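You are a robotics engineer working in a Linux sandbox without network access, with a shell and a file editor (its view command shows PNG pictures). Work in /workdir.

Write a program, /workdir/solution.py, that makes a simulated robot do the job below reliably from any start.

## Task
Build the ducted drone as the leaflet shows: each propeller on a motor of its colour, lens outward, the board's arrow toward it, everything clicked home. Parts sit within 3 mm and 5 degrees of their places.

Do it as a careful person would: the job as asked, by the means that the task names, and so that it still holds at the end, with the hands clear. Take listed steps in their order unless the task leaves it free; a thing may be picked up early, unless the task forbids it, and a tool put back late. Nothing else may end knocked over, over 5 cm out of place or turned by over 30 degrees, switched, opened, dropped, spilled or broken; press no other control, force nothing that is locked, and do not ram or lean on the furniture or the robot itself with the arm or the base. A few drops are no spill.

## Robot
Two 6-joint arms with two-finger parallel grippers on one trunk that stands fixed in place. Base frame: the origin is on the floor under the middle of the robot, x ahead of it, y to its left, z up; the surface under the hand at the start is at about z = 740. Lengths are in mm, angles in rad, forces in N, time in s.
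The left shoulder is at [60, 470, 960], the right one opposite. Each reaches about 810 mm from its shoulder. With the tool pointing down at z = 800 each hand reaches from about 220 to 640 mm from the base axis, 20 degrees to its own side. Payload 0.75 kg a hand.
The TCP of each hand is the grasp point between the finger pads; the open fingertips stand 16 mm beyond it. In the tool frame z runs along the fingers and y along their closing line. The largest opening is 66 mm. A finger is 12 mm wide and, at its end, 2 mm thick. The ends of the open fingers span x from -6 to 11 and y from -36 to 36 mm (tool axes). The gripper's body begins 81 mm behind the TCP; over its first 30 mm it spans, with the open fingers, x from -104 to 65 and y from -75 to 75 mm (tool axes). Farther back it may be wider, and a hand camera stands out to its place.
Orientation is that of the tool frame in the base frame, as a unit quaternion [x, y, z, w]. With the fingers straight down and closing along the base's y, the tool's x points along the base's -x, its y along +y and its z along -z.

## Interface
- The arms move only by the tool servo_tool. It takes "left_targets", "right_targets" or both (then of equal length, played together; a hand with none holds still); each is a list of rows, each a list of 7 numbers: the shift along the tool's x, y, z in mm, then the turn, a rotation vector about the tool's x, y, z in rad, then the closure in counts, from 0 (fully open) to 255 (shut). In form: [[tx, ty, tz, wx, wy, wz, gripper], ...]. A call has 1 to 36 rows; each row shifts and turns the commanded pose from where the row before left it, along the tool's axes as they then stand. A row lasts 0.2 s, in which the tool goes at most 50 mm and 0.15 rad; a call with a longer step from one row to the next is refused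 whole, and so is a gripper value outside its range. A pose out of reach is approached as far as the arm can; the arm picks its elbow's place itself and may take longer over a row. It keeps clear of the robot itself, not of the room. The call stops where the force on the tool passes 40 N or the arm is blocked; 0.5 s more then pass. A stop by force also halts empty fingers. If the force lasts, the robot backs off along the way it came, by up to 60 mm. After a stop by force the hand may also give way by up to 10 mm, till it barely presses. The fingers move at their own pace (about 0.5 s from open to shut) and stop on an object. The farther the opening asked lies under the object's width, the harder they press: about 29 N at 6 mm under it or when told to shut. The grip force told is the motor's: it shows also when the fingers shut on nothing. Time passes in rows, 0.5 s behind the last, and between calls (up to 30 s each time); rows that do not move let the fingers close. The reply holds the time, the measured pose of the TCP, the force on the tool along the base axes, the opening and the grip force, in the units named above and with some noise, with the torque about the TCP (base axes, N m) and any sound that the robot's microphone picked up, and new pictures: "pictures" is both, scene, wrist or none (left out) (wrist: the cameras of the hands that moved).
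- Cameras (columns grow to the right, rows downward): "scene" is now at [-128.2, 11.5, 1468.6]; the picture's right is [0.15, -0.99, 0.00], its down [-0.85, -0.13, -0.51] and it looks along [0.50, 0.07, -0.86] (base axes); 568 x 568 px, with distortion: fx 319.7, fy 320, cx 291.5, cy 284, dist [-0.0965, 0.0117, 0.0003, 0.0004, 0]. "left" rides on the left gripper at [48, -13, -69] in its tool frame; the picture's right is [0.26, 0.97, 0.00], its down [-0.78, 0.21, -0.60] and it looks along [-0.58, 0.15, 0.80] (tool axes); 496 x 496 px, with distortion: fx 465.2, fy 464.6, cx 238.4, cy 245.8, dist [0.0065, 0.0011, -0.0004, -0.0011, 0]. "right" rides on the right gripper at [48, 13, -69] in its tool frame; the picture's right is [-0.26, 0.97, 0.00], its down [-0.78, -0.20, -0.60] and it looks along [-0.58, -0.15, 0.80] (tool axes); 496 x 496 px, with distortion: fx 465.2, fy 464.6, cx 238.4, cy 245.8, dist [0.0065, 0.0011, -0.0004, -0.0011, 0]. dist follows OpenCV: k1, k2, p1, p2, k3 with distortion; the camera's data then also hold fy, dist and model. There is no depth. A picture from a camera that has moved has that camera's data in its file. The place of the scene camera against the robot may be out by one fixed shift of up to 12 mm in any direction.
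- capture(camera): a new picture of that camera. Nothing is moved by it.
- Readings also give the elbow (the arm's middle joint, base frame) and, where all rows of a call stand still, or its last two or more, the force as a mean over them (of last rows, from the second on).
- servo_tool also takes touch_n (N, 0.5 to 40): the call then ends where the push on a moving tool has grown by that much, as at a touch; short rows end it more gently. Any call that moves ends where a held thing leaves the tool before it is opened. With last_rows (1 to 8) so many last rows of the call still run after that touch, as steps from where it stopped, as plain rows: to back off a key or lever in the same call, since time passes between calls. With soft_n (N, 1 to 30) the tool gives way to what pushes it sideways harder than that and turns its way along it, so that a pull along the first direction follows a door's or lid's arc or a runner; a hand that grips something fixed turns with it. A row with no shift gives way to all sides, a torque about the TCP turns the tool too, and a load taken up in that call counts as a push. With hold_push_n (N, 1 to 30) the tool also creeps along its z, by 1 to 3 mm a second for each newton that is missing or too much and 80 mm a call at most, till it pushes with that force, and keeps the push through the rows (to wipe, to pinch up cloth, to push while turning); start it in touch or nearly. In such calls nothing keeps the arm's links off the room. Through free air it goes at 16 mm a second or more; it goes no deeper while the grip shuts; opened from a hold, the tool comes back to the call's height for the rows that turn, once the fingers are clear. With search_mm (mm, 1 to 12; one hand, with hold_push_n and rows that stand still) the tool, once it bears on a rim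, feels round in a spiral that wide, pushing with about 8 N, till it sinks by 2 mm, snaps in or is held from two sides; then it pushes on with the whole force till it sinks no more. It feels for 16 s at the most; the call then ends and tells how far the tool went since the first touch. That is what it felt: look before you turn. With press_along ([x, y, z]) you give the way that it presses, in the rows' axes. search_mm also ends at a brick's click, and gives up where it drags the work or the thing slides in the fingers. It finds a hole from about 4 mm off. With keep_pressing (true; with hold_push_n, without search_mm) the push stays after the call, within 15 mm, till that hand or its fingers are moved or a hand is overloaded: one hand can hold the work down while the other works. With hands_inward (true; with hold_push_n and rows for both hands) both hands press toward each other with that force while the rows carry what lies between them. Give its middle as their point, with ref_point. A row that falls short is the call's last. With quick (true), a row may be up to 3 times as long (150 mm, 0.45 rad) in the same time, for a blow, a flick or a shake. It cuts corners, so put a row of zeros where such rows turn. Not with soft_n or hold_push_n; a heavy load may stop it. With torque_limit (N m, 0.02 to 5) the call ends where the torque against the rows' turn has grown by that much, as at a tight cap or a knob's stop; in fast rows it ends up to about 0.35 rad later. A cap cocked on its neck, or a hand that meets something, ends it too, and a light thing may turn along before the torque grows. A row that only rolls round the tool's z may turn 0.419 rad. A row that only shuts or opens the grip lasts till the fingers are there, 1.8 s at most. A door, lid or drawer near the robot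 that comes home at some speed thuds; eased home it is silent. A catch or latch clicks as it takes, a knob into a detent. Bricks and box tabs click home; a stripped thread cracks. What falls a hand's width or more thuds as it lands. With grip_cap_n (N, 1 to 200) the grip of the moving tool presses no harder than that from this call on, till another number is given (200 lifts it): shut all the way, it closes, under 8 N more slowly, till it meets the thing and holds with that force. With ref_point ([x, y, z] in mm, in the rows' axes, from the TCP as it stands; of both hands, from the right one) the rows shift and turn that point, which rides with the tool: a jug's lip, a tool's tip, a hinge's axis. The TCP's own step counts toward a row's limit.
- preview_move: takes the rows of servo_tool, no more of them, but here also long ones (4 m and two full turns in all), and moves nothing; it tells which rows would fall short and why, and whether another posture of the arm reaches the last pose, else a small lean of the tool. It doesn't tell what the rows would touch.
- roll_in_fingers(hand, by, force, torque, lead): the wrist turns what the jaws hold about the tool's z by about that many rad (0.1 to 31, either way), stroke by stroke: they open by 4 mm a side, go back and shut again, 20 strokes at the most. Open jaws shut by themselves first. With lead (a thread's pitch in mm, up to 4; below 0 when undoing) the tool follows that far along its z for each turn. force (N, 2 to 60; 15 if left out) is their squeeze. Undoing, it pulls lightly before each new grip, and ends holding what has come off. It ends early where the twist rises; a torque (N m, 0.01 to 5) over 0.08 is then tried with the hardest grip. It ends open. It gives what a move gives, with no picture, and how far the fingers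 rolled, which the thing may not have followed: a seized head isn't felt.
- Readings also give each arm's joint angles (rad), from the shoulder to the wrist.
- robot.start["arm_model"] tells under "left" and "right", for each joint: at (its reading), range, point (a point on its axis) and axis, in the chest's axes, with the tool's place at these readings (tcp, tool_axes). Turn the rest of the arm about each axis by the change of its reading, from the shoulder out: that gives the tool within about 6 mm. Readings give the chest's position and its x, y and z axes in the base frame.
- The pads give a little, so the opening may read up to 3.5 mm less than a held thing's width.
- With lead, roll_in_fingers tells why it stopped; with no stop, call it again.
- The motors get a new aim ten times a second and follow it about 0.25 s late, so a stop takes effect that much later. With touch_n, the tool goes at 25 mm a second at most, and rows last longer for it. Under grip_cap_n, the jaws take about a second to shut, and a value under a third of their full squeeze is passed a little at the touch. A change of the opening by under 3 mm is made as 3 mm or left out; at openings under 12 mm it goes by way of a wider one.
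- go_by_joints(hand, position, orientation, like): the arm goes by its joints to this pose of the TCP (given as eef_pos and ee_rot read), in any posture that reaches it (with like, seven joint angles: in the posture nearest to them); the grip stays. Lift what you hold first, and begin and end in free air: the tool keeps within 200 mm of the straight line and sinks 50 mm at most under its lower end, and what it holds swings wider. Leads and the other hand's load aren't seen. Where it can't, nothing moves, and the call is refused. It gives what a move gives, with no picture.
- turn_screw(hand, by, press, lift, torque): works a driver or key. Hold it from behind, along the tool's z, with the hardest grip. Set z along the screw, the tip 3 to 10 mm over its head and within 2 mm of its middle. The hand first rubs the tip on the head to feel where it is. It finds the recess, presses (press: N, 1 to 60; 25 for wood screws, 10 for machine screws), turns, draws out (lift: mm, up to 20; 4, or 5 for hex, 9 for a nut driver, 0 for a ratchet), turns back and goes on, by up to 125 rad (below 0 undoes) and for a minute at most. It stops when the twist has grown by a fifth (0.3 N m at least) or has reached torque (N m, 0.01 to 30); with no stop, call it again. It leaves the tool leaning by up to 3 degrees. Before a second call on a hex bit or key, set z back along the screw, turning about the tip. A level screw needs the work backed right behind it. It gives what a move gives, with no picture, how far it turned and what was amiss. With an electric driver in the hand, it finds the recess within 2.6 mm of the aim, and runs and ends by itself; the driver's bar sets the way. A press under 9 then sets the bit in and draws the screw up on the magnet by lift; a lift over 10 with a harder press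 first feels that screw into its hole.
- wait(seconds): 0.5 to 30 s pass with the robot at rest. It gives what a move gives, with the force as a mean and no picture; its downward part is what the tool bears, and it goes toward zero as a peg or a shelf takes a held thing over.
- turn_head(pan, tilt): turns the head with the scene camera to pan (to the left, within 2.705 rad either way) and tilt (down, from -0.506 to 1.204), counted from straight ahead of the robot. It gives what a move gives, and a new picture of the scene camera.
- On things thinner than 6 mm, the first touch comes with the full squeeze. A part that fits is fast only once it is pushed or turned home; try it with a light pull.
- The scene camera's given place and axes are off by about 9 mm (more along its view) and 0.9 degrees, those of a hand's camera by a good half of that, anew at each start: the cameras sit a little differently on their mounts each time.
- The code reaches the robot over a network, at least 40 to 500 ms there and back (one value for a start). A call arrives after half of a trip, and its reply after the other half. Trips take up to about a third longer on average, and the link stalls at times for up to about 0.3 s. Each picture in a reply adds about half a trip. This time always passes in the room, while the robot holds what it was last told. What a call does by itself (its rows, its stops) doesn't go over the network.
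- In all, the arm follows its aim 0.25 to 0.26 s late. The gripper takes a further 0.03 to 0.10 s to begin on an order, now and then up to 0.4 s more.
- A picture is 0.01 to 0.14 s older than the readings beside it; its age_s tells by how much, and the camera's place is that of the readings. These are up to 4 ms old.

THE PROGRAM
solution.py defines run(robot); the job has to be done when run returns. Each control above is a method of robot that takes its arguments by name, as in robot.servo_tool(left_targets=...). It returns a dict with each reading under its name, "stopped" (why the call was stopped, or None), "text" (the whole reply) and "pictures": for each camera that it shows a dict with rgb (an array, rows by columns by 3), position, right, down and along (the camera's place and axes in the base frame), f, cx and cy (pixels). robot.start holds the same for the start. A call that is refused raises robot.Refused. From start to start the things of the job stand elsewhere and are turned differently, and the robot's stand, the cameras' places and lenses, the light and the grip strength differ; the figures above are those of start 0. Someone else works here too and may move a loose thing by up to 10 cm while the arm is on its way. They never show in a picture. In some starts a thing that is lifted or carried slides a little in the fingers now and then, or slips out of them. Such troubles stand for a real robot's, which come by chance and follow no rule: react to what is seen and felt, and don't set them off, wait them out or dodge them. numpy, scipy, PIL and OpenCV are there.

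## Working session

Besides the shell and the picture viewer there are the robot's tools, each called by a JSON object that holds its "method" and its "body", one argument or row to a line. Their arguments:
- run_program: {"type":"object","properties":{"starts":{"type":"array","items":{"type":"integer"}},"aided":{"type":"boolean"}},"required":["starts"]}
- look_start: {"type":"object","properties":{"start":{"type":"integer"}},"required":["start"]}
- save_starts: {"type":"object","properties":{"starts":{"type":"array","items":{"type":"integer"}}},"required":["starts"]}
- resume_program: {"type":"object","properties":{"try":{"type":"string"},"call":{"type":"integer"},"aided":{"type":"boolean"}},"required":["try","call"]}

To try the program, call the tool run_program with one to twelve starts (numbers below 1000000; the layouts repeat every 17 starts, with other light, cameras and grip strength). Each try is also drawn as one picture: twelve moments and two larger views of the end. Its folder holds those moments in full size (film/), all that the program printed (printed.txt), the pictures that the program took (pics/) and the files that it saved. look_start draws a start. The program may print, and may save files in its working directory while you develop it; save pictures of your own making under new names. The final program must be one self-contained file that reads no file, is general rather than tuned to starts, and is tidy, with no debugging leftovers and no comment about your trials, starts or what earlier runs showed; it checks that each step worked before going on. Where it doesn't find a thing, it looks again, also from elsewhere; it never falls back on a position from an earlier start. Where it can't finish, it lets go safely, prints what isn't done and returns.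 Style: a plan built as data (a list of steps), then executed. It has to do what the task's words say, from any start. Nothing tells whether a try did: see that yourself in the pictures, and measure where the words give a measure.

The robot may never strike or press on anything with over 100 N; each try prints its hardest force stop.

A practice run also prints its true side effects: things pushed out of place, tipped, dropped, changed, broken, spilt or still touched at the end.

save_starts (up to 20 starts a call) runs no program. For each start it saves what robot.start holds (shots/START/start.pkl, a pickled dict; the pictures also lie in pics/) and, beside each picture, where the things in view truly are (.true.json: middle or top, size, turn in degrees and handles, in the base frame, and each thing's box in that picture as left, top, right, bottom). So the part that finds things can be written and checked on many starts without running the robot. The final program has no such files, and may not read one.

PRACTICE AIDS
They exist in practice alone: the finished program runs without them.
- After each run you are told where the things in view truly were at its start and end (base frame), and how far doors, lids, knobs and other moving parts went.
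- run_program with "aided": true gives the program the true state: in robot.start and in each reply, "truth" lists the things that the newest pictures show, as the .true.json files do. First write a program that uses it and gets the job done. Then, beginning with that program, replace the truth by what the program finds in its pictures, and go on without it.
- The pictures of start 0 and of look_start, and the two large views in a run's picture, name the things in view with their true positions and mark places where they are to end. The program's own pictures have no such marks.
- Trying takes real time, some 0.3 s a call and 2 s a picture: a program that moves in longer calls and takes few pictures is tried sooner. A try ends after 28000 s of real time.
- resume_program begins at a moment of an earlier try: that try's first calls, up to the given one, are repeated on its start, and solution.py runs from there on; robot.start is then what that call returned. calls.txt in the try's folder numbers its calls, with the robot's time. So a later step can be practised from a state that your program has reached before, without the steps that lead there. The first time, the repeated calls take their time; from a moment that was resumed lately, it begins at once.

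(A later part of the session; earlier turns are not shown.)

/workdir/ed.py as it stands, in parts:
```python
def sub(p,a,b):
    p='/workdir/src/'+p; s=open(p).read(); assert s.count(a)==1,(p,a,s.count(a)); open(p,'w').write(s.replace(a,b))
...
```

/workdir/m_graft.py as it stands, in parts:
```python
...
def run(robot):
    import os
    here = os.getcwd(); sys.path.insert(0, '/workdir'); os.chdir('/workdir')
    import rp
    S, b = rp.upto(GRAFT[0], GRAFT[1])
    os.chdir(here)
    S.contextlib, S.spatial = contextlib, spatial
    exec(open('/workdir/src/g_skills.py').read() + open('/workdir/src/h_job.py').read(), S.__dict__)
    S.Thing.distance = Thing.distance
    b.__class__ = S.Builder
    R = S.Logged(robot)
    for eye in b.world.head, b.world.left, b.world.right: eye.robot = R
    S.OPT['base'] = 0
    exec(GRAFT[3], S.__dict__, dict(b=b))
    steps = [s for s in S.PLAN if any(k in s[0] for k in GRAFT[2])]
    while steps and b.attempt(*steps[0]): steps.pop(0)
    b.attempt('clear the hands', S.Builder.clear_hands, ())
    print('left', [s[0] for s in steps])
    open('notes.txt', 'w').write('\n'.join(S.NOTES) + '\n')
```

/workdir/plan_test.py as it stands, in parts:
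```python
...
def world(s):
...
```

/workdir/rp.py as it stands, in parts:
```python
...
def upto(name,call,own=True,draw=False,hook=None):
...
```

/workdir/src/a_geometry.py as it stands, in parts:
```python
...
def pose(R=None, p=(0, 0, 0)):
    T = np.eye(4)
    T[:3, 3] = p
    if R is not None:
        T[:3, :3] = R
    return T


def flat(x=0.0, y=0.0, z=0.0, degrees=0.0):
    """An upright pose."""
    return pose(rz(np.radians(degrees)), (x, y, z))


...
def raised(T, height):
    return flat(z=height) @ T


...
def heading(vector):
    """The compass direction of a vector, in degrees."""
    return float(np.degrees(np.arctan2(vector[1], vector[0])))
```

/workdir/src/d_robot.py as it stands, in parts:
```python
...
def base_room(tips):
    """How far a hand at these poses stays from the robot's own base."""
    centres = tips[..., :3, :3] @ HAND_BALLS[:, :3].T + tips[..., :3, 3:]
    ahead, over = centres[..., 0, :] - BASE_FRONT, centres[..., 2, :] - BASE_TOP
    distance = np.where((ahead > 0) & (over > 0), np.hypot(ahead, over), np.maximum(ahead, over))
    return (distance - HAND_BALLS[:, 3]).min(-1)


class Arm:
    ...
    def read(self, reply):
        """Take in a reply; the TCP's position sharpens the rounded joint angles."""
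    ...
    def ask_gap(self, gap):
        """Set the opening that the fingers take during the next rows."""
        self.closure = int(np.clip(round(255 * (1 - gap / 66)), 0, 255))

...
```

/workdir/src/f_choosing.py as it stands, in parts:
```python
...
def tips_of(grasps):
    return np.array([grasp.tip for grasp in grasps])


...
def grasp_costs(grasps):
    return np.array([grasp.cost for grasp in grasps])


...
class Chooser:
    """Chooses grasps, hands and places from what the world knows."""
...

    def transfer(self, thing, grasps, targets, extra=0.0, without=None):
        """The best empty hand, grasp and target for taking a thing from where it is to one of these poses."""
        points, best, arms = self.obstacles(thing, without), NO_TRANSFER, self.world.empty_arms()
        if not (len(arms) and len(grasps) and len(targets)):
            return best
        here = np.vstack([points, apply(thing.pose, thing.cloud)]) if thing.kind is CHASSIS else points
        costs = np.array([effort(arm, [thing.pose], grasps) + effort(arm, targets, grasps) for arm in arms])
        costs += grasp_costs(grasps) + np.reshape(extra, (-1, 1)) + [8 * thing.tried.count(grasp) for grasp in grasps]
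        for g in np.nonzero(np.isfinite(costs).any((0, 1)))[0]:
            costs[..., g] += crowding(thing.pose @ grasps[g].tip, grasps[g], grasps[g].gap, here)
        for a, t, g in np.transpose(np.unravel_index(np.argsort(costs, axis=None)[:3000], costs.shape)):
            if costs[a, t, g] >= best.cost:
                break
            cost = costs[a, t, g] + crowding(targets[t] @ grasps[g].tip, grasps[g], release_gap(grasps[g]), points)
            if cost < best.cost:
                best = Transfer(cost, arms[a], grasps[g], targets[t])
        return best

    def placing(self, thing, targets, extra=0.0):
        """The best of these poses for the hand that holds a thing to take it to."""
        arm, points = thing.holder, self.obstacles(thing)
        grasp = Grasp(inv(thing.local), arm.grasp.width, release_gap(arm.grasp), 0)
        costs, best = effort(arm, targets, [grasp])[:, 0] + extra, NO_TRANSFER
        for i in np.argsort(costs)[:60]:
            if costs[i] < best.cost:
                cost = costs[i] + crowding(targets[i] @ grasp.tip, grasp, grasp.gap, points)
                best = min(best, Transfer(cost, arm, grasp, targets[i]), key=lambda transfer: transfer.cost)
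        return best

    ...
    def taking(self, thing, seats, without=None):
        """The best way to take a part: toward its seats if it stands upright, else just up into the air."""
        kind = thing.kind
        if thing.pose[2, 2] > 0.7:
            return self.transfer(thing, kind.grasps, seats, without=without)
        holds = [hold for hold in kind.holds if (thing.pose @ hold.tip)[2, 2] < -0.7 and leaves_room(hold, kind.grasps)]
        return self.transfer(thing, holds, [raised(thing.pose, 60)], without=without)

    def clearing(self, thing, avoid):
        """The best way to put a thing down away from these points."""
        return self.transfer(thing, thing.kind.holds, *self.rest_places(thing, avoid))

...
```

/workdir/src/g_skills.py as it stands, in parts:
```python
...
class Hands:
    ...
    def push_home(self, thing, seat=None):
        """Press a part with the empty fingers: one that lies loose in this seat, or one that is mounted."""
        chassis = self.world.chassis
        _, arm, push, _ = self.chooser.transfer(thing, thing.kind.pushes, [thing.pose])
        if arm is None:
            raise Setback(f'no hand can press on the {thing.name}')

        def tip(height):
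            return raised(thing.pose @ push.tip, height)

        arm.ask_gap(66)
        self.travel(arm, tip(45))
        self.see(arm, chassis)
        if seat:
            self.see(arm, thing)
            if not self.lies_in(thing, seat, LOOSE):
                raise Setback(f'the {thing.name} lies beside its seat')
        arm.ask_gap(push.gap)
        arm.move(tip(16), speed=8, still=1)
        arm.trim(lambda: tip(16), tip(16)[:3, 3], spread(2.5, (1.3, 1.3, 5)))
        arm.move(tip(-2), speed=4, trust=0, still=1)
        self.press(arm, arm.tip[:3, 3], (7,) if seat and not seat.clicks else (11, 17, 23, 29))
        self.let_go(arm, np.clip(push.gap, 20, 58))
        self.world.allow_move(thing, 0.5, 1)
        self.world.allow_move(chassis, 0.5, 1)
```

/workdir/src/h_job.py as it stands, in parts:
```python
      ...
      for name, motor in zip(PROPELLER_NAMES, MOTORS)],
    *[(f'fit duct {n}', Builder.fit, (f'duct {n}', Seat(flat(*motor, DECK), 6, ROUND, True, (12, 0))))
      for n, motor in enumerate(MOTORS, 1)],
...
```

```bash
cd /workdir; cat > e1.py <<'EOF'
from ed import *
sub('h_job.py','True, (12, 0))','True, (14, 0))')
sub('f_choosing.py','''    def transfer(self, thing, grasps, targets, extra=0.0, without=None):
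        """The best empty hand, grasp and target for taking a thing from where it is to one of these poses."""
''','''    def transfer(self, thing, grasps, targets, extra=(0,), without=None):
        """The best empty hand, grasp and target for taking a thing from where it is to one of these poses.

        extra is a further cost for each target, or for each target and grasp.
        """
''')
sub('f_choosing.py','''        costs += grasp_costs(grasps) + np.reshape(extra, (-1, 1)) + [8 * thing.tried.count(grasp) for grasp in grasps]
''','''        costs += np.reshape(extra, (len(extra), -1))
        costs += grasp_costs(grasps) + [8 * thing.tried.count(grasp) for grasp in grasps]
''')
sub('f_choosing.py','''    def placing(self''','''    def pushing(self, thing):
        """The best way to press on a part. The motors' aim then lies beyond the hand, and it too must clear the base."""
        aims = flat(-12, 0, -25) @ thing.pose @ tips_of(thing.kind.pushes)
        return self.transfer(thing, thing.kind.pushes, [thing.pose], [10 * np.clip(8 - base_room(aims), 0, None)])

    def placing(self''')
sub('g_skills.py','self.chooser.transfer(thing, thing.kind.pushes, [thing.pose])','self.chooser.pushing(thing)')
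sub('g_skills.py','''            return raised(thing.pose @ push.tip, height)

        arm.ask_gap(66)
''','''            return raised(thing.pose @ push.tip, height)

        thing.tried.append(push)
        arm.ask_gap(66)
''')
sub('f_choosing.py','''"""The best way to press on a part. The motors' aim then lies beyond the hand, and it too must clear the base."""''','''"""The best way to press on a part. The motors' aim then lies beyond the hand, yet must clear the base."""''')
EOF
python e1.py; awk 'length>120 && !/# dev$/ {print FILENAME": "FNR}' src/*.py; ./mk.sh ""
cat > t36.py <<'EOF'
import rp,numpy as np,re
S,b=rp.upto('030_start118',281)
exec(open('src/f_choosing.py').read(),S.__dict__); c=S.Chooser(b.world); th=b.world.things['duct 2']
for i in range(3):
    t=c.pushing(th); T=th.pose@t.grasp.tip; print(t.cost,t.arm.side,S.heading(T[:3,0]),np.degrees(np.arccos(-T[2,2]))); th.tried.append(t.grasp)
print(c.clearing(b.world.things['duct 3'],[th.middle]).cost, c.taking(b.world.things['duct 3'],[th.pose]).cost)
EOF
python t36.py 2>&1 | tail -5
```

```text
281 Setback on the way to fit duct 2: the duct 2 did not click
83.60379158627282 left -23.177064456843592 7.35694535429455
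83.81629865434704 left -23.18370127098431 0.6449419744133388
91.60379158627282 left -23.177064456843592 7.35694535429455
9.195513609080818 6.344220992433289
```

{"method": "run_program", "body": {
  "starts": [122,123,124,125,126,127,128,129,130,131,132,135]
}}

```text
start 122: the program ran to its end; ended at 1182 s after 432 calls; force stops 0; side effects: none; picture: runs/031_start122/film.png
truly, at the start (base frame, mm): ducted drone chassis middle [553.0, 49.0, 753.0], turned 21.0 degrees; flight board middle [485.0, -157.0, 756.0], turned -79.0 degrees; duct middle [436.0, 411.0, 757.0], turned -95.0 degrees; small green propeller middle [373.0, -187.0, 758.0], turned -79.0 degrees; duct middle [553.0, 400.0, 757.0], turned -95.0 degrees; small pink propeller middle [420.0, -179.0, 758.0], turned -79.0 degrees; duct middle [438.0, 286.0, 757.0], turned -100.0 degrees; small pink propeller middle [392.0, -290.0, 758.0], turned -79.0 degrees; duct middle [542.0, 282.0, 757.0], turned -95.0 degrees; small green propeller middle [439.0, -281.0, 758.0], turned -79.0 degrees; nose camera middle [527.0, -118.0, 758.0], turned 107.0 degrees; tail antenna middle [469.0, -111.0, 754.0], turned 51.0 degrees; canopy middle [566.0, -155.0, 758.0], turned -79.0 degrees; clip-in battery middle [612.0, -266.0, 757.0], turned -125.0 degrees; small parts tray middle [493.0, -218.0, 749.0], turned -79.0 degrees; duct tray middle [489.0, 347.0, 745.0], turned -95.0 degrees
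truly, at the end (base frame, mm): ducted drone chassis middle [423.0, -2.0, 753.0], turned 21.0 degrees; duct middle [466.0, 66.0, 759.0], turned -127.0 degrees; small green propeller middle [466.0, 66.0, 764.0], turned -113.0 degrees; duct middle [500.0, -22.0, 759.0], turned 118.0 degrees; small pink propeller middle [500.0, -22.0, 764.0], turned -144.0 degrees; duct middle [347.0, 19.0, 759.0], turned 130.0 degrees; small pink propeller middle [347.0, 19.0, 764.0], turned -130.0 degrees; duct middle [381.0, -68.0, 759.0], turned 116.0 degrees; small green propeller middle [381.0, -68.0, 764.0], turned -127.0 degrees; nose camera middle [446.0, -58.0, 760.0], turned 21.0 degrees; tail antenna middle [403.0, 51.0, 775.0], turned 120.0 degrees; canopy middle [424.0, -1.0, 760.0], turned 21.0 degrees; clip-in battery middle [424.0, -2.0, 778.0], turned 21.0 degrees; duct tray middle [489.0, 347.0, 745.0], turned -95.0 degrees; small parts tray middle [491.0, -219.0, 749.0], turned -79.0 degrees
70 Setback on the way to fit the nose camera: the chassis is not where it was
88 Setback on the way to fit the nose camera: the chassis is not where it was
106 Setback on the way to fit the nose camera: the chassis is not where it was
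The drone is built.

start 123: the program ran to its end; ended at 1001 s after 354 calls; force stops 0; side effects: none; picture: runs/031_start123/film.png
truly, at the start (base frame, mm): ducted drone chassis middle [519.0, -21.0, 753.0], turned 26.0 degrees; flight board middle [441.0, -230.0, 756.0], turned -91.0 degrees; duct middle [361.0, 316.0, 757.0], turned 38.0 degrees; small green propeller middle [325.0, -238.0, 758.0], turned -91.0 degrees; duct middle [495.0, 318.0, 757.0], turned -89.0 degrees; small pink propeller middle [373.0, -239.0, 758.0], turned -91.0 degrees; duct middle [379.0, 197.0, 757.0], turned -89.0 degrees; small pink propeller middle [324.0, -342.0, 758.0], turned -91.0 degrees; duct middle [497.0, 200.0, 757.0], turned -89.0 degrees; small green propeller middle [372.0, -343.0, 758.0], turned -91.0 degrees; nose camera middle [478.0, -295.0, 758.0], turned -31.0 degrees; tail antenna middle [382.0, -411.0, 752.0], turned -72.0 degrees; canopy middle [641.0, -245.0, 753.0], turned -173.0 degrees; clip-in battery middle [529.0, -275.0, 757.0], turned -1.0 degrees; small parts tray middle [437.0, -291.0, 749.0], turned -91.0 degrees; duct tray middle [437.0, 257.0, 745.0], turned -89.0 degrees
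truly, at the end (base frame, mm): ducted drone chassis middle [347.0, -14.0, 753.0], turned -8.0 degrees; duct middle [417.0, 23.0, 759.0], turned 3.0 degrees; small green propeller middle [417.0, 23.0, 764.0], turned -127.0 degrees; duct middle [405.0, -70.0, 759.0], turned 26.0 degrees; small pink propeller middle [405.0, -70.0, 764.0], turned -129.0 degrees; duct middle [291.0, 41.0, 759.0], turned -103.0 degrees; small pink propeller middle [291.0, 41.0, 764.0], turned -144.0 degrees; duct middle [278.0, -52.0, 759.0], turned 161.0 degrees; small green propeller middle [278.0, -52.0, 764.0], turned -112.0 degrees; nose camera middle [339.0, -75.0, 760.0], turned -8.0 degrees; tail antenna middle [355.0, 41.0, 775.0], turned 61.0 degrees; canopy middle [348.0, -14.0, 760.0], turned 172.0 degrees; clip-in battery middle [348.0, -15.0, 778.0], turned -8.0 degrees; small parts tray middle [437.0, -291.0, 749.0], turned -91.0 degrees; duct tray middle [437.0, 257.0, 745.0], turned -89.0 degrees
The drone is built.

start 124: the program ran to its end; ended at 997 s after 355 calls; force stops 0; side effects: none; picture: runs/031_start124/film.png
truly, at the start (base frame, mm): ducted drone chassis middle [510.0, -33.0, 753.0], turned -153.0 degrees; flight board middle [458.0, -287.0, 756.0], turned -91.0 degrees; duct middle [394.0, 311.0, 757.0], turned -95.0 degrees; small green propeller middle [342.0, -295.0, 758.0], turned -91.0 degrees; duct middle [512.0, 301.0, 757.0], turned -95.0 degrees; small pink propeller middle [390.0, -296.0, 758.0], turned -91.0 degrees; duct middle [385.0, 193.0, 757.0], turned -95.0 degrees; small pink propeller middle [341.0, -399.0, 758.0], turned -91.0 degrees; duct middle [503.0, 184.0, 757.0], turned -95.0 degrees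; small green propeller middle [389.0, -400.0, 758.0], turned -91.0 degrees; nose camera middle [476.0, -346.0, 758.0], turned -79.0 degrees; tail antenna middle [278.0, -259.0, 748.0], turned -174.0 degrees; canopy middle [538.0, -303.0, 758.0], turned -91.0 degrees; clip-in battery middle [562.0, -366.0, 757.0], turned 139.0 degrees; duct tray middle [449.0, 247.0, 745.0], turned -95.0 degrees; small parts tray middle [453.0, -349.0, 749.0], turned -91.0 degrees
truly, at the end (base frame, mm): ducted drone chassis middle [338.0, -13.0, 753.0], turned 178.0 degrees; duct middle [272.0, -58.0, 759.0], turned 61.0 degrees; small green propeller middle [272.0, -58.0, 764.0], turned -121.0 degrees; duct middle [275.0, 35.0, 759.0], turned 15.0 degrees; small pink propeller middle [400.0, -62.0, 764.0], turned -138.0 degrees; duct middle [400.0, -62.0, 759.0], turned 129.0 degrees; small pink propeller middle [275.0, 35.0, 764.0], turned -123.0 degrees; duct middle [403.0, 32.0, 759.0], turned 173.0 degrees; small green propeller middle [403.0, 32.0, 764.0], turned -121.0 degrees; nose camera middle [339.0, 47.0, 760.0], turned 178.0 degrees; tail antenna middle [336.0, -69.0, 775.0], turned -87.0 degrees; canopy middle [338.0, -13.0, 760.0], turned -2.0 degrees; clip-in battery middle [337.0, -13.0, 778.0], turned 178.0 degrees; small parts tray middle [452.0, -350.0, 749.0], turned -91.0 degrees; duct tray middle [449.0, 247.0, 745.0], turned -95.0 degrees
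The drone is built.

start 125: the program ran to its end; ended at 1042 s after 341 calls; force stops 0; side effects: none; picture: runs/031_start125/film.png
truly, at the start (base frame, mm): ducted drone chassis middle [479.0, 36.0, 753.0], turned 2.0 degrees; flight board middle [437.0, -189.0, 756.0], turned -88.0 degrees; duct middle [383.0, 373.0, 757.0], turned -86.0 degrees; small green propeller middle [322.0, -202.0, 758.0], turned -88.0 degrees; duct middle [501.0, 381.0, 757.0], turned -86.0 degrees; small pink propeller middle [370.0, -200.0, 758.0], turned -88.0 degrees; duct middle [391.0, 256.0, 757.0], turned -86.0 degrees; small pink propeller middle [325.0, -306.0, 758.0], turned -88.0 degrees; duct middle [509.0, 263.0, 757.0], turned -86.0 degrees; small green propeller middle [373.0, -304.0, 758.0], turned -88.0 degrees; nose camera middle [457.0, -273.0, 758.0], turned 180.0 degrees; tail antenna middle [289.0, -329.0, 753.0], turned -179.0 degrees; canopy middle [518.0, -201.0, 758.0], turned -88.0 degrees; clip-in battery middle [548.0, -273.0, 757.0], turned 35.0 degrees; small parts tray middle [435.0, -251.0, 749.0], turned -88.0 degrees; duct tray middle [446.0, 318.0, 745.0], turned -86.0 degrees
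truly, at the end (base frame, mm): ducted drone chassis middle [341.0, -10.0, 753.0], turned 4.0 degrees; duct middle [402.0, 41.0, 759.0], turned 173.0 degrees; small green propeller middle [402.0, 41.0, 764.0], turned -131.0 degrees; duct middle [408.0, -53.0, 759.0], turned 180.0 degrees; small pink propeller middle [408.0, -53.0, 764.0], turned -133.0 degrees; duct middle [274.0, 33.0, 759.0], turned -8.0 degrees; small pink propeller middle [274.0, 33.0, 764.0], turned -117.0 degrees; duct middle [281.0, -61.0, 759.0], turned -113.0 degrees; small green propeller middle [281.0, -61.0, 764.0], turned -116.0 degrees; nose camera middle [345.0, -71.0, 760.0], turned 4.0 degrees; tail antenna middle [338.0, 46.0, 775.0], turned 150.0 degrees; canopy middle [341.0, -10.0, 760.0], turned 4.0 degrees; clip-in battery middle [342.0, -10.0, 778.0], turned -176.0 degrees; duct tray middle [446.0, 318.0, 745.0], turned -86.0 degrees; small parts tray middle [433.0, -251.0, 749.0], turned -88.0 degrees
The drone is built.

start 126: the program ran to its end; ended at 709 s after 235 calls; force stops 0; side effects: none; picture: runs/031_start126/film.png
truly, at the start (base frame, mm): ducted drone chassis middle [537.0, 36.0, 753.0], turned 180.0 degrees; flight board middle [496.0, -164.0, 756.0], turned -95.0 degrees; duct middle [428.0, 390.0, 757.0], turned 172.0 degrees; small green propeller middle [380.0, -164.0, 758.0], turned -95.0 degrees; duct middle [548.0, 373.0, 757.0], turned -100.0 degrees; small pink propeller middle [427.0, -168.0, 758.0], turned -95.0 degrees; duct middle [445.0, 255.0, 757.0], turned -92.0 degrees; small pink propeller middle [370.0, -268.0, 758.0], turned -95.0 degrees; duct middle [563.0, 251.0, 757.0], turned -92.0 degrees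; small green propeller middle [418.0, -272.0, 758.0], turned -95.0 degrees; nose camera middle [486.0, -230.0, 758.0], turned -95.0 degrees; tail antenna middle [482.0, -92.0, 748.0], turned -81.0 degrees; canopy middle [574.0, -150.0, 758.0], turned 90.0 degrees; clip-in battery middle [671.0, -134.0, 752.0], turned -15.0 degrees; small parts tray middle [487.0, -226.0, 749.0], turned -95.0 degrees; duct tray middle [505.0, 312.0, 745.0], turned -92.0 degrees
truly, at the end (base frame, mm): ducted drone chassis middle [353.0, 11.0, 753.0], turned -178.0 degrees; duct middle [428.0, 390.0, 757.0], turned 172.0 degrees; small green propeller middle [380.0, -164.0, 758.0], turned -95.0 degrees; duct middle [548.0, 373.0, 757.0], turned -100.0 degrees; small pink propeller middle [427.0, -168.0, 758.0], turned -95.0 degrees; duct middle [445.0, 255.0, 757.0], turned -92.0 degrees; small pink propeller middle [370.0, -268.0, 758.0], turned -95.0 degrees; duct middle [563.0, 251.0, 757.0], turned -92.0 degrees; small green propeller middle [418.0, -272.0, 758.0], turned -95.0 degrees; nose camera middle [351.0, 72.0, 760.0], turned -178.0 degrees; tail antenna middle [485.0, -409.0, 748.0], turned -70.0 degrees; canopy middle [353.0, 11.0, 760.0], turned -178.0 degrees; clip-in battery middle [671.0, -134.0, 752.0], turned -15.0 degrees; duct tray middle [505.0, 312.0, 745.0], turned -92.0 degrees; small parts tray middle [487.0, -226.0, 749.0], turned -95.0 degrees
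34 Setback on the way to fit the flight board: the chassis is not where it was
41 Setback on the way to fit the flight board: the chassis is not where it was
46 Setback on the way to fit the flight board: the left arm was stopped: left hand out of reach, approached as far as the arm can
140 Setback on the way to fit the antenna: the antenna is not where it was
149 Setback on the way to fit the antenna: the antenna is not where it was
158 Setback on the way to fit the antenna: the antenna is not where it was
181 Setback on the way to fit the antenna: the antenna is not where it was
190 Setback on the way to fit the antenna: the antenna is not where it was
199 Setback on the way to fit the antenna: the antenna is not where it was
220 Setback on the way to fit the antenna: the antenna is not where it was
229 Setback on the way to fit the antenna: the antenna is not where it was
Not done: fit the antenna; fit pink propeller 1; fit green propeller 1; fit green propeller 2; fit pink propeller 2; fit duct 1; fit duct 2; fit duct 3; fit duct 4; fit the battery

start 127: the program ran to its end; ended at 975 s after 337 calls; force stops 0; side effects: none; picture: runs/031_start127/film.png
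truly, at the start (base frame, mm): ducted drone chassis middle [516.0, 8.0, 753.0], turned -17.0 degrees; flight board middle [454.0, -200.0, 756.0], turned -90.0 degrees; duct middle [361.0, 354.0, 757.0], turned 97.0 degrees; small green propeller middle [338.0, -210.0, 758.0], turned -90.0 degrees; duct middle [497.0, 366.0, 757.0], turned -86.0 degrees; small pink propeller middle [386.0, -210.0, 758.0], turned -90.0 degrees; duct middle [388.0, 240.0, 757.0], turned -86.0 degrees; small pink propeller middle [338.0, -314.0, 758.0], turned -90.0 degrees; duct middle [506.0, 249.0, 757.0], turned -86.0 degrees; small green propeller middle [386.0, -314.0, 758.0], turned -90.0 degrees; nose camera middle [295.0, -353.0, 754.0], turned 99.0 degrees; tail antenna middle [363.0, -388.0, 748.0], turned -94.0 degrees; canopy middle [666.0, -198.0, 753.0], turned 151.0 degrees; clip-in battery middle [522.0, -317.0, 757.0], turned -68.0 degrees; small parts tray middle [450.0, -262.0, 749.0], turned -90.0 degrees; duct tray middle [443.0, 303.0, 745.0], turned -86.0 degrees
truly, at the end (base frame, mm): ducted drone chassis middle [349.0, -5.0, 753.0], turned -18.0 degrees; duct middle [425.0, 20.0, 759.0], turned -98.0 degrees; small green propeller middle [425.0, 20.0, 764.0], turned -123.0 degrees; duct middle [396.0, -70.0, 759.0], turned 170.0 degrees; small pink propeller middle [396.0, -70.0, 764.0], turned -139.0 degrees; duct middle [303.0, 59.0, 759.0], turned -100.0 degrees; small pink propeller middle [303.0, 59.0, 764.0], turned -124.0 degrees; duct middle [274.0, -30.0, 759.0], turned 151.0 degrees; small green propeller middle [274.0, -30.0, 764.0], turned -122.0 degrees; nose camera middle [331.0, -63.0, 760.0], turned -18.0 degrees; tail antenna middle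 [367.0, 48.0, 775.0], turned -56.0 degrees; canopy middle [349.0, -5.0, 760.0], turned 162.0 degrees; clip-in battery middle [349.0, -5.0, 778.0], turned -18.0 degrees; duct tray middle [443.0, 303.0, 745.0], turned -86.0 degrees; small parts tray middle [449.0, -262.0, 749.0], turned -90.0 degrees
The drone is built.

start 128: the program ran to its end; ended at 982 s after 342 calls; force stops 0; side effects: none; picture: runs/031_start128/film.png
truly, at the start (base frame, mm): ducted drone chassis middle [502.0, 80.0, 753.0], turned -88.0 degrees; flight board middle [441.0, -151.0, 756.0], turned -78.0 degrees; duct middle [394.0, 421.0, 757.0], turned -101.0 degrees; small green propeller middle [330.0, -184.0, 758.0], turned -78.0 degrees; duct middle [509.0, 398.0, 757.0], turned -101.0 degrees; small pink propeller middle [377.0, -174.0, 758.0], turned -78.0 degrees; duct middle [371.0, 305.0, 757.0], turned -101.0 degrees; small pink propeller middle [351.0, -286.0, 758.0], turned -78.0 degrees; duct middle [487.0, 282.0, 757.0], turned -101.0 degrees; small green propeller middle [398.0, -276.0, 758.0], turned -78.0 degrees; nose camera middle [501.0, -230.0, 758.0], turned 27.0 degrees; tail antenna middle [523.0, -281.0, 753.0], turned 1.0 degrees; canopy middle [500.0, -131.0, 758.0], turned 12.0 degrees; clip-in battery middle [612.0, -80.0, 752.0], turned -17.0 degrees; small parts tray middle [450.0, -212.0, 749.0], turned -78.0 degrees; duct tray middle [440.0, 352.0, 745.0], turned -101.0 degrees
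truly, at the end (base frame, mm): ducted drone chassis middle [322.0, 13.0, 753.0], turned -87.0 degrees; duct middle [372.0, -49.0, 759.0], turned -150.0 degrees; small green propeller middle [372.0, -49.0, 764.0], turned -131.0 degrees; duct middle [279.0, -53.0, 759.0], turned 51.0 degrees; small pink propeller middle [279.0, -53.0, 764.0], turned -119.0 degrees; duct middle [366.0, 79.0, 759.0], turned -130.0 degrees; small pink propeller middle [366.0, 79.0, 764.0], turned -118.0 degrees; duct middle [272.0, 75.0, 759.0], turned 0.0 degrees; small green propeller middle [272.0, 75.0, 764.0], turned -56.0 degrees; nose camera middle [262.0, 10.0, 760.0], turned -87.0 degrees; tail antenna middle [378.0, 16.0, 775.0], turned -85.0 degrees; canopy middle [322.0, 13.0, 760.0], turned -87.0 degrees; clip-in battery middle [322.0, 13.0, 778.0], turned -87.0 degrees; duct tray middle [440.0, 352.0, 745.0], turned -101.0 degrees; small parts tray middle [450.0, -212.0, 749.0], turned -78.0 degrees
76 Setback on the way to fit the antenna: the antenna is not where it was
The drone is built.

start 129: the program ran to its end; ended at 1322 s after 379 calls; force stops 0; side effects: none; picture: runs/031_start129/film.png
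truly, at the start (base frame, mm): ducted drone chassis middle [467.0, 12.0, 753.0], turned -94.0 degrees; flight board middle [404.0, -200.0, 756.0], turned -90.0 degrees; duct middle [338.0, 374.0, 757.0], turned 6.0 degrees; small green propeller middle [288.0, -210.0, 758.0], turned -90.0 degrees; duct middle [460.0, 361.0, 757.0], turned -90.0 degrees; small pink propeller middle [336.0, -210.0, 758.0], turned -90.0 degrees; duct middle [342.0, 264.0, 757.0], turned 176.0 degrees; small pink propeller middle [288.0, -314.0, 758.0], turned -90.0 degrees; duct middle [461.0, 243.0, 757.0], turned -90.0 degrees; small green propeller middle [336.0, -314.0, 758.0], turned -90.0 degrees; nose camera middle [431.0, -345.0, 758.0], turned -105.0 degrees; tail antenna middle [309.0, -148.0, 752.0], turned -4.0 degrees; canopy middle [484.0, -214.0, 758.0], turned -90.0 degrees; clip-in battery middle [590.0, -172.0, 752.0], turned 32.0 degrees; small parts tray middle [400.0, -262.0, 749.0], turned -90.0 degrees; duct tray middle [401.0, 302.0, 745.0], turned -90.0 degrees
truly, at the end (base frame, mm): ducted drone chassis middle [321.0, 6.0, 753.0], turned -94.0 degrees; duct middle [363.0, -62.0, 759.0], turned -136.0 degrees; small green propeller middle [363.0, -62.0, 764.0], turned -124.0 degrees; duct middle [270.0, -55.0, 759.0], turned 69.0 degrees; small pink propeller middle [270.0, -55.0, 764.0], turned -126.0 degrees; duct middle [373.0, 66.0, 759.0], turned 91.0 degrees; small pink propeller middle [373.0, 66.0, 764.0], turned 54.0 degrees; duct middle [279.0, 73.0, 759.0], turned 74.0 degrees; small green propeller middle [279.0, 73.0, 764.0], turned -110.0 degrees; nose camera middle [261.0, 10.0, 760.0], turned -94.0 degrees; tail antenna middle [377.0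, 1.0, 775.0], turned 158.0 degrees; canopy middle [321.0, 5.0, 760.0], turned -94.0 degrees; clip-in battery middle [321.0, 5.0, 778.0], turned 86.0 degrees; duct tray middle [401.0, 302.0, 745.0], turned -90.0 degrees; small parts tray middle [401.0, -264.0, 749.0], turned -89.0 degrees
The drone is built.

start 130: the program ran to its end; ended at 908 s after 374 calls; force stops 0; side effects: none; picture: runs/031_start130/film.png
truly, at the start (base frame, mm): ducted drone chassis middle [568.0, 27.0, 753.0], turned -82.0 degrees; flight board middle [500.0, -213.0, 756.0], turned -92.0 degrees; duct middle [435.0, 375.0, 757.0], turned -96.0 degrees; small green propeller middle [384.0, -219.0, 758.0], turned -92.0 degrees; duct middle [548.0, 382.0, 757.0], turned 7.0 degrees; small pink propeller middle [432.0, -220.0, 758.0], turned -92.0 degrees; duct middle [424.0, 257.0, 757.0], turned -96.0 degrees; small pink propeller middle [381.0, -323.0, 758.0], turned -92.0 degrees; duct middle [541.0, 246.0, 757.0], turned -96.0 degrees; small green propeller middle [429.0, -324.0, 758.0], turned -92.0 degrees; nose camera middle [495.0, -300.0, 758.0], turned 125.0 degrees; tail antenna middle [429.0, -139.0, 748.0], turned -83.0 degrees; canopy middle [599.0, -211.0, 758.0], turned 91.0 degrees; clip-in battery middle [588.0, -303.0, 757.0], turned -19.0 degrees; small parts tray middle [494.0, -274.0, 749.0], turned -92.0 degrees; duct tray middle [488.0, 310.0, 745.0], turned -96.0 degrees
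truly, at the end (base frame, mm): ducted drone chassis middle [375.0, 6.0, 753.0], turned -83.0 degrees; duct middle [430.0, -52.0, 759.0], turned 132.0 degrees; small green propeller middle [430.0, -52.0, 764.0], turned -127.0 degrees; duct middle [337.0, -64.0, 759.0], turned -42.0 degrees; small pink propeller middle [337.0, -64.0, 764.0], turned -129.0 degrees; duct middle [414.0, 75.0, 759.0], turned -179.0 degrees; small pink propeller middle [414.0, 75.0, 764.0], turned -129.0 degrees; duct middle [321.0, 63.0, 759.0], turned -130.0 degrees; small green propeller middle [321.0, 63.0, 764.0], turned -111.0 degrees; nose camera middle [315.0, -3.0, 760.0], turned -83.0 degrees; tail antenna middle [431.0, 12.0, 775.0], turned -57.0 degrees; canopy middle [375.0, 5.0, 760.0], turned 97.0 degrees; clip-in battery middle [375.0, 5.0, 778.0], turned -83.0 degrees; duct tray middle [488.0, 310.0, 745.0], turned -96.0 degrees; small parts tray middle [495.0, -275.0, 749.0], turned -92.0 degrees
237 Setback on the way to fit duct 2: the duct 2 is not where it was
The drone is built.

start 131: the program ran to its end; ended at 971 s after 351 calls; force stops 0; side effects: none; picture: runs/031_start131/film.png
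truly, at the start (base frame, mm): ducted drone chassis middle [499.0, -38.0, 753.0], turned 180.0 degrees; flight board middle [454.0, -250.0, 756.0], turned -90.0 degrees; duct middle [367.0, 283.0, 757.0], turned -75.0 degrees; small green propeller middle [338.0, -260.0, 758.0], turned -90.0 degrees; duct middle [482.0, 313.0, 757.0], turned -75.0 degrees; small pink propeller middle [386.0, -260.0, 758.0], turned -90.0 degrees; duct middle [398.0, 169.0, 757.0], turned -75.0 degrees; small pink propeller middle [338.0, -364.0, 758.0], turned -90.0 degrees; duct middle [512.0, 199.0, 757.0], turned -75.0 degrees; small green propeller middle [386.0, -364.0, 758.0], turned -90.0 degrees; nose camera middle [502.0, -310.0, 758.0], turned -69.0 degrees; tail antenna middle [512.0, -437.0, 748.0], turned -97.0 degrees; canopy middle [537.0, -245.0, 758.0], turned 77.0 degrees; clip-in battery middle [660.0, -268.0, 752.0], turned -15.0 degrees; small parts tray middle [450.0, -312.0, 749.0], turned -90.0 degrees; duct tray middle [440.0, 241.0, 745.0], turned -75.0 degrees
truly, at the end (base frame, mm): ducted drone chassis middle [354.0, -19.0, 753.0], turned 179.0 degrees; duct middle [417.0, -67.0, 759.0], turned 101.0 degrees; small green propeller middle [289.0, -66.0, 764.0], turned -120.0 degrees; duct middle [289.0, -66.0, 759.0], turned 169.0 degrees; small pink propeller middle [290.0, 28.0, 764.0], turned -108.0 degrees; duct middle [290.0, 28.0, 759.0], turned 64.0 degrees; small pink propeller middle [417.0, -67.0, 764.0], turned -136.0 degrees; duct middle [418.0, 27.0, 759.0], turned 67.0 degrees; small green propeller middle [418.0, 27.0, 764.0], turned -119.0 degrees; nose camera middle [354.0, 41.0, 760.0], turned 180.0 degrees; tail antenna middle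 [353.0, -75.0, 775.0], turned -27.0 degrees; canopy middle [354.0, -19.0, 760.0], turned 180.0 degrees; clip-in battery middle [353.0, -19.0, 778.0], turned -1.0 degrees; small parts tray middle [450.0, -312.0, 749.0], turned -90.0 degrees; duct tray middle [440.0, 241.0, 745.0], turned -75.0 degrees
303 Setback on the way to fit duct 4: the left arm cannot reach
The drone is built.

start 132: the program ran to its end; ended at 931 s after 361 calls; force stops 0; side effects: none; picture: runs/031_start132/film.png
truly, at the start (base frame, mm): ducted drone chassis middle [532.0, 47.0, 753.0], turned 16.0 degrees; flight board middle [454.0, -150.0, 756.0], turned -90.0 degrees; duct middle [378.0, 394.0, 757.0], turned -87.0 degrees; small green propeller middle [338.0, -160.0, 758.0], turned -90.0 degrees; duct middle [496.0, 400.0, 757.0], turned -87.0 degrees; small pink propeller middle [386.0, -160.0, 758.0], turned -90.0 degrees; duct middle [384.0, 276.0, 757.0], turned -87.0 degrees; small pink propeller middle [338.0, -264.0, 758.0], turned -90.0 degrees; duct middle [502.0, 282.0, 757.0], turned -87.0 degrees; small green propeller middle [386.0, -264.0, 758.0], turned -90.0 degrees; nose camera middle [468.0, -219.0, 758.0], turned -110.0 degrees; tail antenna middle [293.0, -111.0, 748.0], turned 175.0 degrees; canopy middle [534.0, -164.0, 758.0], turned -90.0 degrees; clip-in battery middle [713.0, -215.0, 752.0], turned 16.0 degrees; small parts tray middle [450.0, -212.0, 749.0], turned -90.0 degrees; duct tray middle [440.0, 338.0, 745.0], turned -87.0 degrees
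truly, at the end (base frame, mm): ducted drone chassis middle [338.0, 34.0, 753.0], turned 2.0 degrees; duct middle [401.0, 83.0, 759.0], turned 36.0 degrees; small green propeller middle [401.0, 83.0, 764.0], turned -117.0 degrees; duct middle [404.0, -11.0, 759.0], turned -137.0 degrees; small pink propeller middle [404.0, -11.0, 764.0], turned -134.0 degrees; duct middle [273.0, 78.0, 759.0], turned -25.0 degrees; small pink propeller middle [273.0, 78.0, 764.0], turned -119.0 degrees; duct middle [276.0, -16.0, 759.0], turned 157.0 degrees; small green propeller middle [276.0, -16.0, 764.0], turned -118.0 degrees; nose camera middle [341.0, -27.0, 760.0], turned 2.0 degrees; tail antenna middle [337.0, 90.0, 775.0], turned 124.0 degrees; canopy middle [339.0, 34.0, 760.0], turned 2.0 degrees; clip-in battery middle [339.0, 34.0, 778.0], turned 2.0 degrees; duct tray middle [440.0, 338.0, 745.0], turned -87.0 degrees; small parts tray middle [453.0, -212.0, 749.0], turned -90.0 degrees
The drone is built.

start 135: the program ran to its end; ended at 862 s after 363 calls; force stops 0; side effects: none; picture: runs/031_start135/film.png
truly, at the start (base frame, mm): ducted drone chassis middle [455.0, 94.0, 753.0], turned -98.0 degrees; flight board middle [404.0, -100.0, 756.0], turned -90.0 degrees; duct middle [317.0, 435.0, 757.0], turned 81.0 degrees; small green propeller middle [288.0, -110.0, 758.0], turned -90.0 degrees; duct middle [450.0, 419.0, 757.0], turned -88.0 degrees; small pink propeller middle [336.0, -110.0, 758.0], turned -90.0 degrees; duct middle [336.0, 297.0, 757.0], turned -88.0 degrees; small pink propeller middle [288.0, -214.0, 758.0], turned -90.0 degrees; duct middle [454.0, 301.0, 757.0], turned -88.0 degrees; small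 green propeller middle [336.0, -214.0, 758.0], turned -90.0 degrees; nose camera middle [241.0, -288.0, 753.0], turned 7.0 degrees; tail antenna middle [455.0, -158.0, 753.0], turned -47.0 degrees; canopy middle [484.0, -114.0, 758.0], turned -90.0 degrees; clip-in battery middle [609.0, -136.0, 752.0], turned -8.0 degrees; small parts tray middle [400.0, -162.0, 749.0], turned -90.0 degrees; duct tray middle [393.0, 358.0, 745.0], turned -88.0 degrees
truly, at the end (base frame, mm): ducted drone chassis middle [328.0, 79.0, 753.0], turned -83.0 degrees; duct middle [382.0, 21.0, 759.0], turned -82.0 degrees; small green propeller middle [382.0, 21.0, 764.0], turned -128.0 degrees; duct middle [289.0, 10.0, 759.0], turned -69.0 degrees; small pink propeller middle [289.0, 10.0, 764.0], turned -114.0 degrees; duct middle [367.0, 148.0, 759.0], turned -17.0 degrees; small pink propeller middle [367.0, 148.0, 764.0], turned -129.0 degrees; duct middle [273.0, 137.0, 759.0], turned 9.0 degrees; small green propeller middle [273.0, 137.0, 764.0], turned -82.0 degrees; nose camera middle [268.0, 71.0, 760.0], turned -82.0 degrees; tail antenna middle [383.0, 86.0, 775.0], turned -48.0 degrees; canopy middle [328.0, 79.0, 760.0], turned -83.0 degrees; clip-in battery middle [328.0, 79.0, 778.0], turned 97.0 degrees; duct tray middle [393.0, 358.0, 745.0], turned -88.0 degrees; small parts tray middle [401.0, -163.0, 749.0], turned -90.0 degrees
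The drone is built.
```

```bash
cd /workdir; awk '$1>=28 && $1<=50' runs/031_start126/notes.txt | grep -v "trim\|option" | cut -c1-190 | head -50; awk '$1>=118 && $1<=160' runs/031_start126/notes.txt | grep -v "trim\|option" | cut -c1-190 | head -70; tail -3 runs/031_start126/notes.txt
```

```text
 28    track right flight board share 1.00 hits 171 odd 0.4 blur 4/1 [ 0.08 -0.12 -0.11  0.31 -0.09 -0.08] (520.9 -196.8 753.9) yaw 170.9 tilt 0.5
 30    track right flight board share 1.00 hits 174 odd 0.3 blur 0/0 [ 0.17  0.12  0.02  0.03  0.12 -0.06] (520.9 -196.9 754.0) yaw 171.0 tilt 0.3
 30   align [-0.34 -0.02  0.17  0.31 -0.67  1.09]
 31 grip flight board gap 27.30 off [-0.18 -0.44  0.24 -1.03  0.7   1.03]
 33    track right flight board share 0.99 hits 172 odd 0.8 blur 7/3 [ 0.63  1.5   0.33 -0.06  0.33 -0.36] (519.0 -196.8 792.6) yaw 171.6 tilt 1.8
 34    track right flight board share 1.00 hits 176 odd 0.2 blur 0/0 [-0.1   0.31  0.11 -0.03 -0.    0.07] (391.6 -9.8 786.5) yaw 88.1 tilt 0.4
 34    track right chassis share 0.08 hits 42 odd 9.7 blur 23/31 [ 0.72  1.82 -2.34  3.7  -6.96 -2.89] (385.2 -5.0 738.0) yaw 91.2 tilt 0.8
 34    track right chassis share 0.09 hits 49 odd 15.3 blur 28/63 [-0.52  1.96 -2.74 16.5  10.36  6.99] (408.2 1.2 740.5) yaw 91.6 tilt 0.5
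 34    track right chassis share 0.15 hits 79 odd 62.2 blur 65/121 [-4.13  0.82  2.59 10.47 36.22 19.09] (434.0 -12.6 746.8) yaw 86.8 tilt 4.7
 34 SETBACK the chassis is not where it was 
 40    turn chassis [44. 20.]
 40    found head chassis share 0.93 hits 34 odd 0.1 blur 3/3 [-0.24  0.03  0.34 -0.11  0.67  2.02] (388.2 -11.3 738.0) yaw 89.2 tilt 0.3
 40 workplace (390.0 -10.0 740.0) yaw 89.2 tilt 0.0 left cost 27 from 26 free 8
 41    track right flight board share 0.05 hits 8 odd 0.0 blur 0/0 [ 0.    0.01  0.01 -0.02  0.01  0.03] (386.7 -12.2 785.3) yaw 89.2 tilt 0.2
 41    track right flight board share 0.99 hits 183 odd 4.6 blur 9/1 [-0.12  0.4  -0.8  -0.78 -2.55 -1.62] (383.6 -12.1 785.1) yaw 90.1 tilt 0.2
 41    track right chassis share 0.08 hits 42 odd 8.4 blur 20/35 [ 0.04  1.48 -1.19  5.39 -6.27 -5.25] (380.5 -3.7 740.3) yaw 91.1 tilt 0.5
 41    track right chassis share 0.09 hits 45 odd 4.9 blur 26/63 [ 0.1   1.11 -1.04  5.73 -6.31 -5.83] (380.2 -3.3 740.7) yaw 90.7 tilt 0.3
 41    track right chassis share 0.15 hits 58 odd 44.6 blur 64/121 [-3.49 -5.01  6.7  32.04 17.97  5.11] (413.4 14.4 746.1) yaw 80.9 tilt 3.7
 41 SETBACK the chassis is not where it was 
 45    turn chassis [210. 235.]
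 45    found right chassis share 0.89 hits 495 odd 1.3 blur 29/77 [-0.08  0.05  0.05 -0.23 -0.18 -2.23] (459.6 -16.6 741.7) yaw 87.9 tilt 0.1
 45 workplace (390.0 -10.0 740.0) yaw 87.9 tilt 0.0 left cost 27 from 124 free 10
 46 SETBACK the left arm was stopped: left hand out of reach, approached as far as the arm can 
118    track right canopy share 1.00 hits 293 odd 0.1 blur 0/0 [ 0.03 -0.06 -0.09 -0.01 -0.01 -0.01] (389.4 -9.2 767.6) yaw -91.5 tilt 1.2
118    track right chassis share 0.95 hits 58 odd 0.1 blur 3/1 [ 0.05  0.07  0.05  0.02 -0.   -0.02] (388.4 -11.3 740.1) yaw 88.1 tilt 0.1
118   went to 19.00 [ 0.8   0.92  0.4  -2.14  0.86 20.44] [0.7 2.7 2.2]
120    track right canopy share 1.00 hits 287 odd 0.0 blur 0/0 [ 0.03 -0.04 -0.05 -0.01 -0.   -0.  ] (390.7 -9.1 766.9) yaw -91.9 tilt 1.4
120    track right chassis share 0.93 hits 60 odd 2.1 blur 0/0 [-0.05  0.02  0.01  0.18  0.41  0.03] (388.4 -11.0 740.5) yaw 88.1 tilt 0.1
120   align [-0.24  0.58 -0.06 -0.54  0.25 -0.47]
121    track right canopy share 1.00 hits 313 odd 0.0 blur 0/0 [-0.02  0.02 -0.02  0.    0.   -0.02] (388.5 -12.2 755.1) yaw -91.7 tilt 0.4
121    track right chassis share 1.00 hits 143 odd 0.3 blur 7/3 [ 0.02 -0.21 -0.05 -0.05 -0.29 -0.2 ] (388.4 -11.6 740.0) yaw 87.9 tilt 0.2
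121   went to 0.00 [0.28 0.18 0.29 0.6  0.15 8.05] [-4.2 -5.3  2.1]
122    track right canopy share 1.00 hits 320 odd 0.0 blur 0/0 [-0.01  0.01 -0.03  0.01  0.01 -0.03] (388.2 -11.1 748.2) yaw -91.7 tilt 0.3
122    track right chassis share 0.95 hits 157 odd 0.2 blur 7/3 [ 0.01 -0.01  0.03  0.43 -0.2  -0.14] (387.9 -11.4 740.1) yaw 88.0 tilt 0.0
122   went to 0.00 [ 0.13  0.19  0.27 -0.33  0.22  1.06] [ -7.9 -11.5   6.2]
123   pressed 11 [388.77 -11.66 759.17] [ 4.6  7.  15.3] 37.10
124 TEXT heard: snap
124   pressed 17 [388.66 -12.   758.39] [ 6.1  9.8 19.3] 37.10
127    track right chassis share 0.93 hits 267 odd 0.5 blur 3/1 [-0.02 -0.07  0.06 -0.19 -0.05 -0.38] (388.4 -11.7 740.3) yaw 87.9 tilt 0.0
127    track right canopy share 0.99 hits 186 odd 0.0 blur 7/5 [-0.1  -0.2   0.11  0.   -0.04 -0.07] (388.3 -11.5 747.1) yaw -92.3 tilt 0.1
127   checked [ 0.05  0.07 -0.23  0.06 -0.01  0.  ]
127 STEP fit the antenna time 446
127 taking antenna 0.97 right
128    track right right fingers share 1.00 hits 183 odd 0.1 blur 0/0 [ 0.02  0.04  0.09  0.01 -0.01  0.02] (508.2 -123.6 812.1) yaw -175.5 tilt 165.3
128    track right antenna share 0.99 hits 137 odd 0.9 blur 6/1 [ 0.17 -1.98 -1.09 -0.64 -0.76 -0.35] (483.4 -125.9 747.0) yaw 4.6 tilt 89.7
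129    track right antenna share 0.98 hits 183 odd 0.3 blur 4/1 [ 0.23 -0.54 -0.23  0.09 -0.05 -0.51] (483.5 -125.5 747.8) yaw 4.7 tilt 89.8
130    track right antenna share 0.98 hits 222 odd 2.7 blur 4/1 [ 0.45 -0.37 -0.22 -0.   -0.23 -1.07] (482.8 -125.7 748.6) yaw 4.8 tilt 90.3
131 grip antenna gap 3.20 off [-0.06 -0.62 -0.02 -1.8   0.12 -0.97]
133    track right antenna share 1.00 hits 103 odd 0.9 blur 9/5 [-0.58  0.61  0.43  0.27  0.35 -0.55] (483.0 -125.2 794.4) yaw 4.6 tilt 89.7
133 meeting (330.0 -70.0 870.0) yaw 113.7 tilt 30.0
134    track right antenna share 0.92 hits 104 odd 0.7 blur 0/0 [ 0.01  0.3   0.46 -0.02 -0.11 -0.17] (332.0 -71.0 870.2) yaw 114.1 tilt 30.7
134 ASTRAY left
137    track left left fingers share 0.66 hits 140 odd 0.0 blur 0/0 [-0.03  0.04  0.02  0.01 -0.01 -0.02] (326.5 -9.2 957.6) yaw 152.4 tilt 139.1
137    track left antenna share 0.00 hits 0 odd 0.0 blur 22/1 [-0.  0. -0.  0. -0. -0.] (332.0 -70.9 870.3) yaw 114.1 tilt 30.6
137    track left antenna share 0.00 hits 0 odd 0.0 blur 27/3 [-0.  0.  0.  0. -0. -0.] (332.0 -70.9 870.3) yaw 114.1 tilt 30.6
137    track left antenna share 0.00 hits 0 odd 0.0 blur 64/15 [-0.  0.  0.  0. -0. -0.] (332.0 -70.9 870.3) yaw 114.1 tilt 30.6
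140 SETBACK the antenna is not where it was 
144 meeting (330.0 -70.0 870.0) yaw 113.7 tilt 30.0
145    track right antenna share 0.93 hits 98 odd 0.3 blur 0/0 [ 0.04  0.26  0.34 -0.02 -0.05 -0.1 ] (331.1 -70.9 869.9) yaw 114.1 tilt 30.1
146    track left left fingers share 0.67 hits 144 odd 0.0 blur 0/0 [-0.03  0.03  0.02  0.01 -0.01 -0.01] (325.0 -9.4 952.4) yaw 152.3 tilt 139.7
146    track left antenna share 0.00 hits 0 odd 0.0 blur 22/1 [ 0.  0. -0. -0.  0. -0.] (331.1 -70.8 869.9) yaw 114.1 tilt 30.1
146    track left antenna share 0.00 hits 0 odd 0.0 blur 27/3 [ 0. -0. -0. -0.  0.  0.] (331.1 -70.8 869.9) yaw 114.1 tilt 30.1
146    track left antenna share 0.00 hits 0 odd 0.0 blur 64/15 [ 0.  0.  0.  0. -0.  0.] (331.1 -70.8 869.9) yaw 114.1 tilt 30.1
149 SETBACK the antenna is not where it was 
153 meeting (330.0 -70.0 870.0) yaw 113.7 tilt 30.0
154    track right antenna share 0.88 hits 92 odd 0.3 blur 0/0 [ 0.08  0.26  0.34 -0.03 -0.04 -0.08] (331.7 -69.7 871.5) yaw 113.7 tilt 30.1
155    track left left fingers share 0.67 hits 144 odd 0.0 blur 0/0 [-0.02  0.04  0.02  0.01 -0.01 -0.01] (326.8 -7.9 956.9) yaw 151.5 tilt 139.6
155    track left antenna share 0.00 hits 0 odd 0.0 blur 22/1 [ 0.  0. -0. -0. -0.  0.] (331.8 -69.6 871.5) yaw 113.7 tilt 30.0
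155    track left antenna share 0.00 hits 0 odd 0.0 blur 27/3 [-0.  0. -0.  0. -0.  0.] (331.8 -69.6 871.5) yaw 113.7 tilt 30.0
155    track left antenna share 0.00 hits 0 odd 0.0 blur 64/15 [-0. -0. -0.  0. -0.  0.] (331.8 -69.6 871.5) yaw 113.7 tilt 30.0
158 SETBACK the antenna is not where it was 
235 STATE left [-2.15 -0.35  0.72 -4.07  0.44  0.69] +- [0.48 0.41 0.76 0.7  0.8  1.57]
235 STATE right [-3.05  0.2  -0.35 -2.79 -0.58  0.14] +- [0.5  0.19 0.34 0.16 0.25 0.73]
235 STATE chassis [388.33 -11.31 753.65]
```

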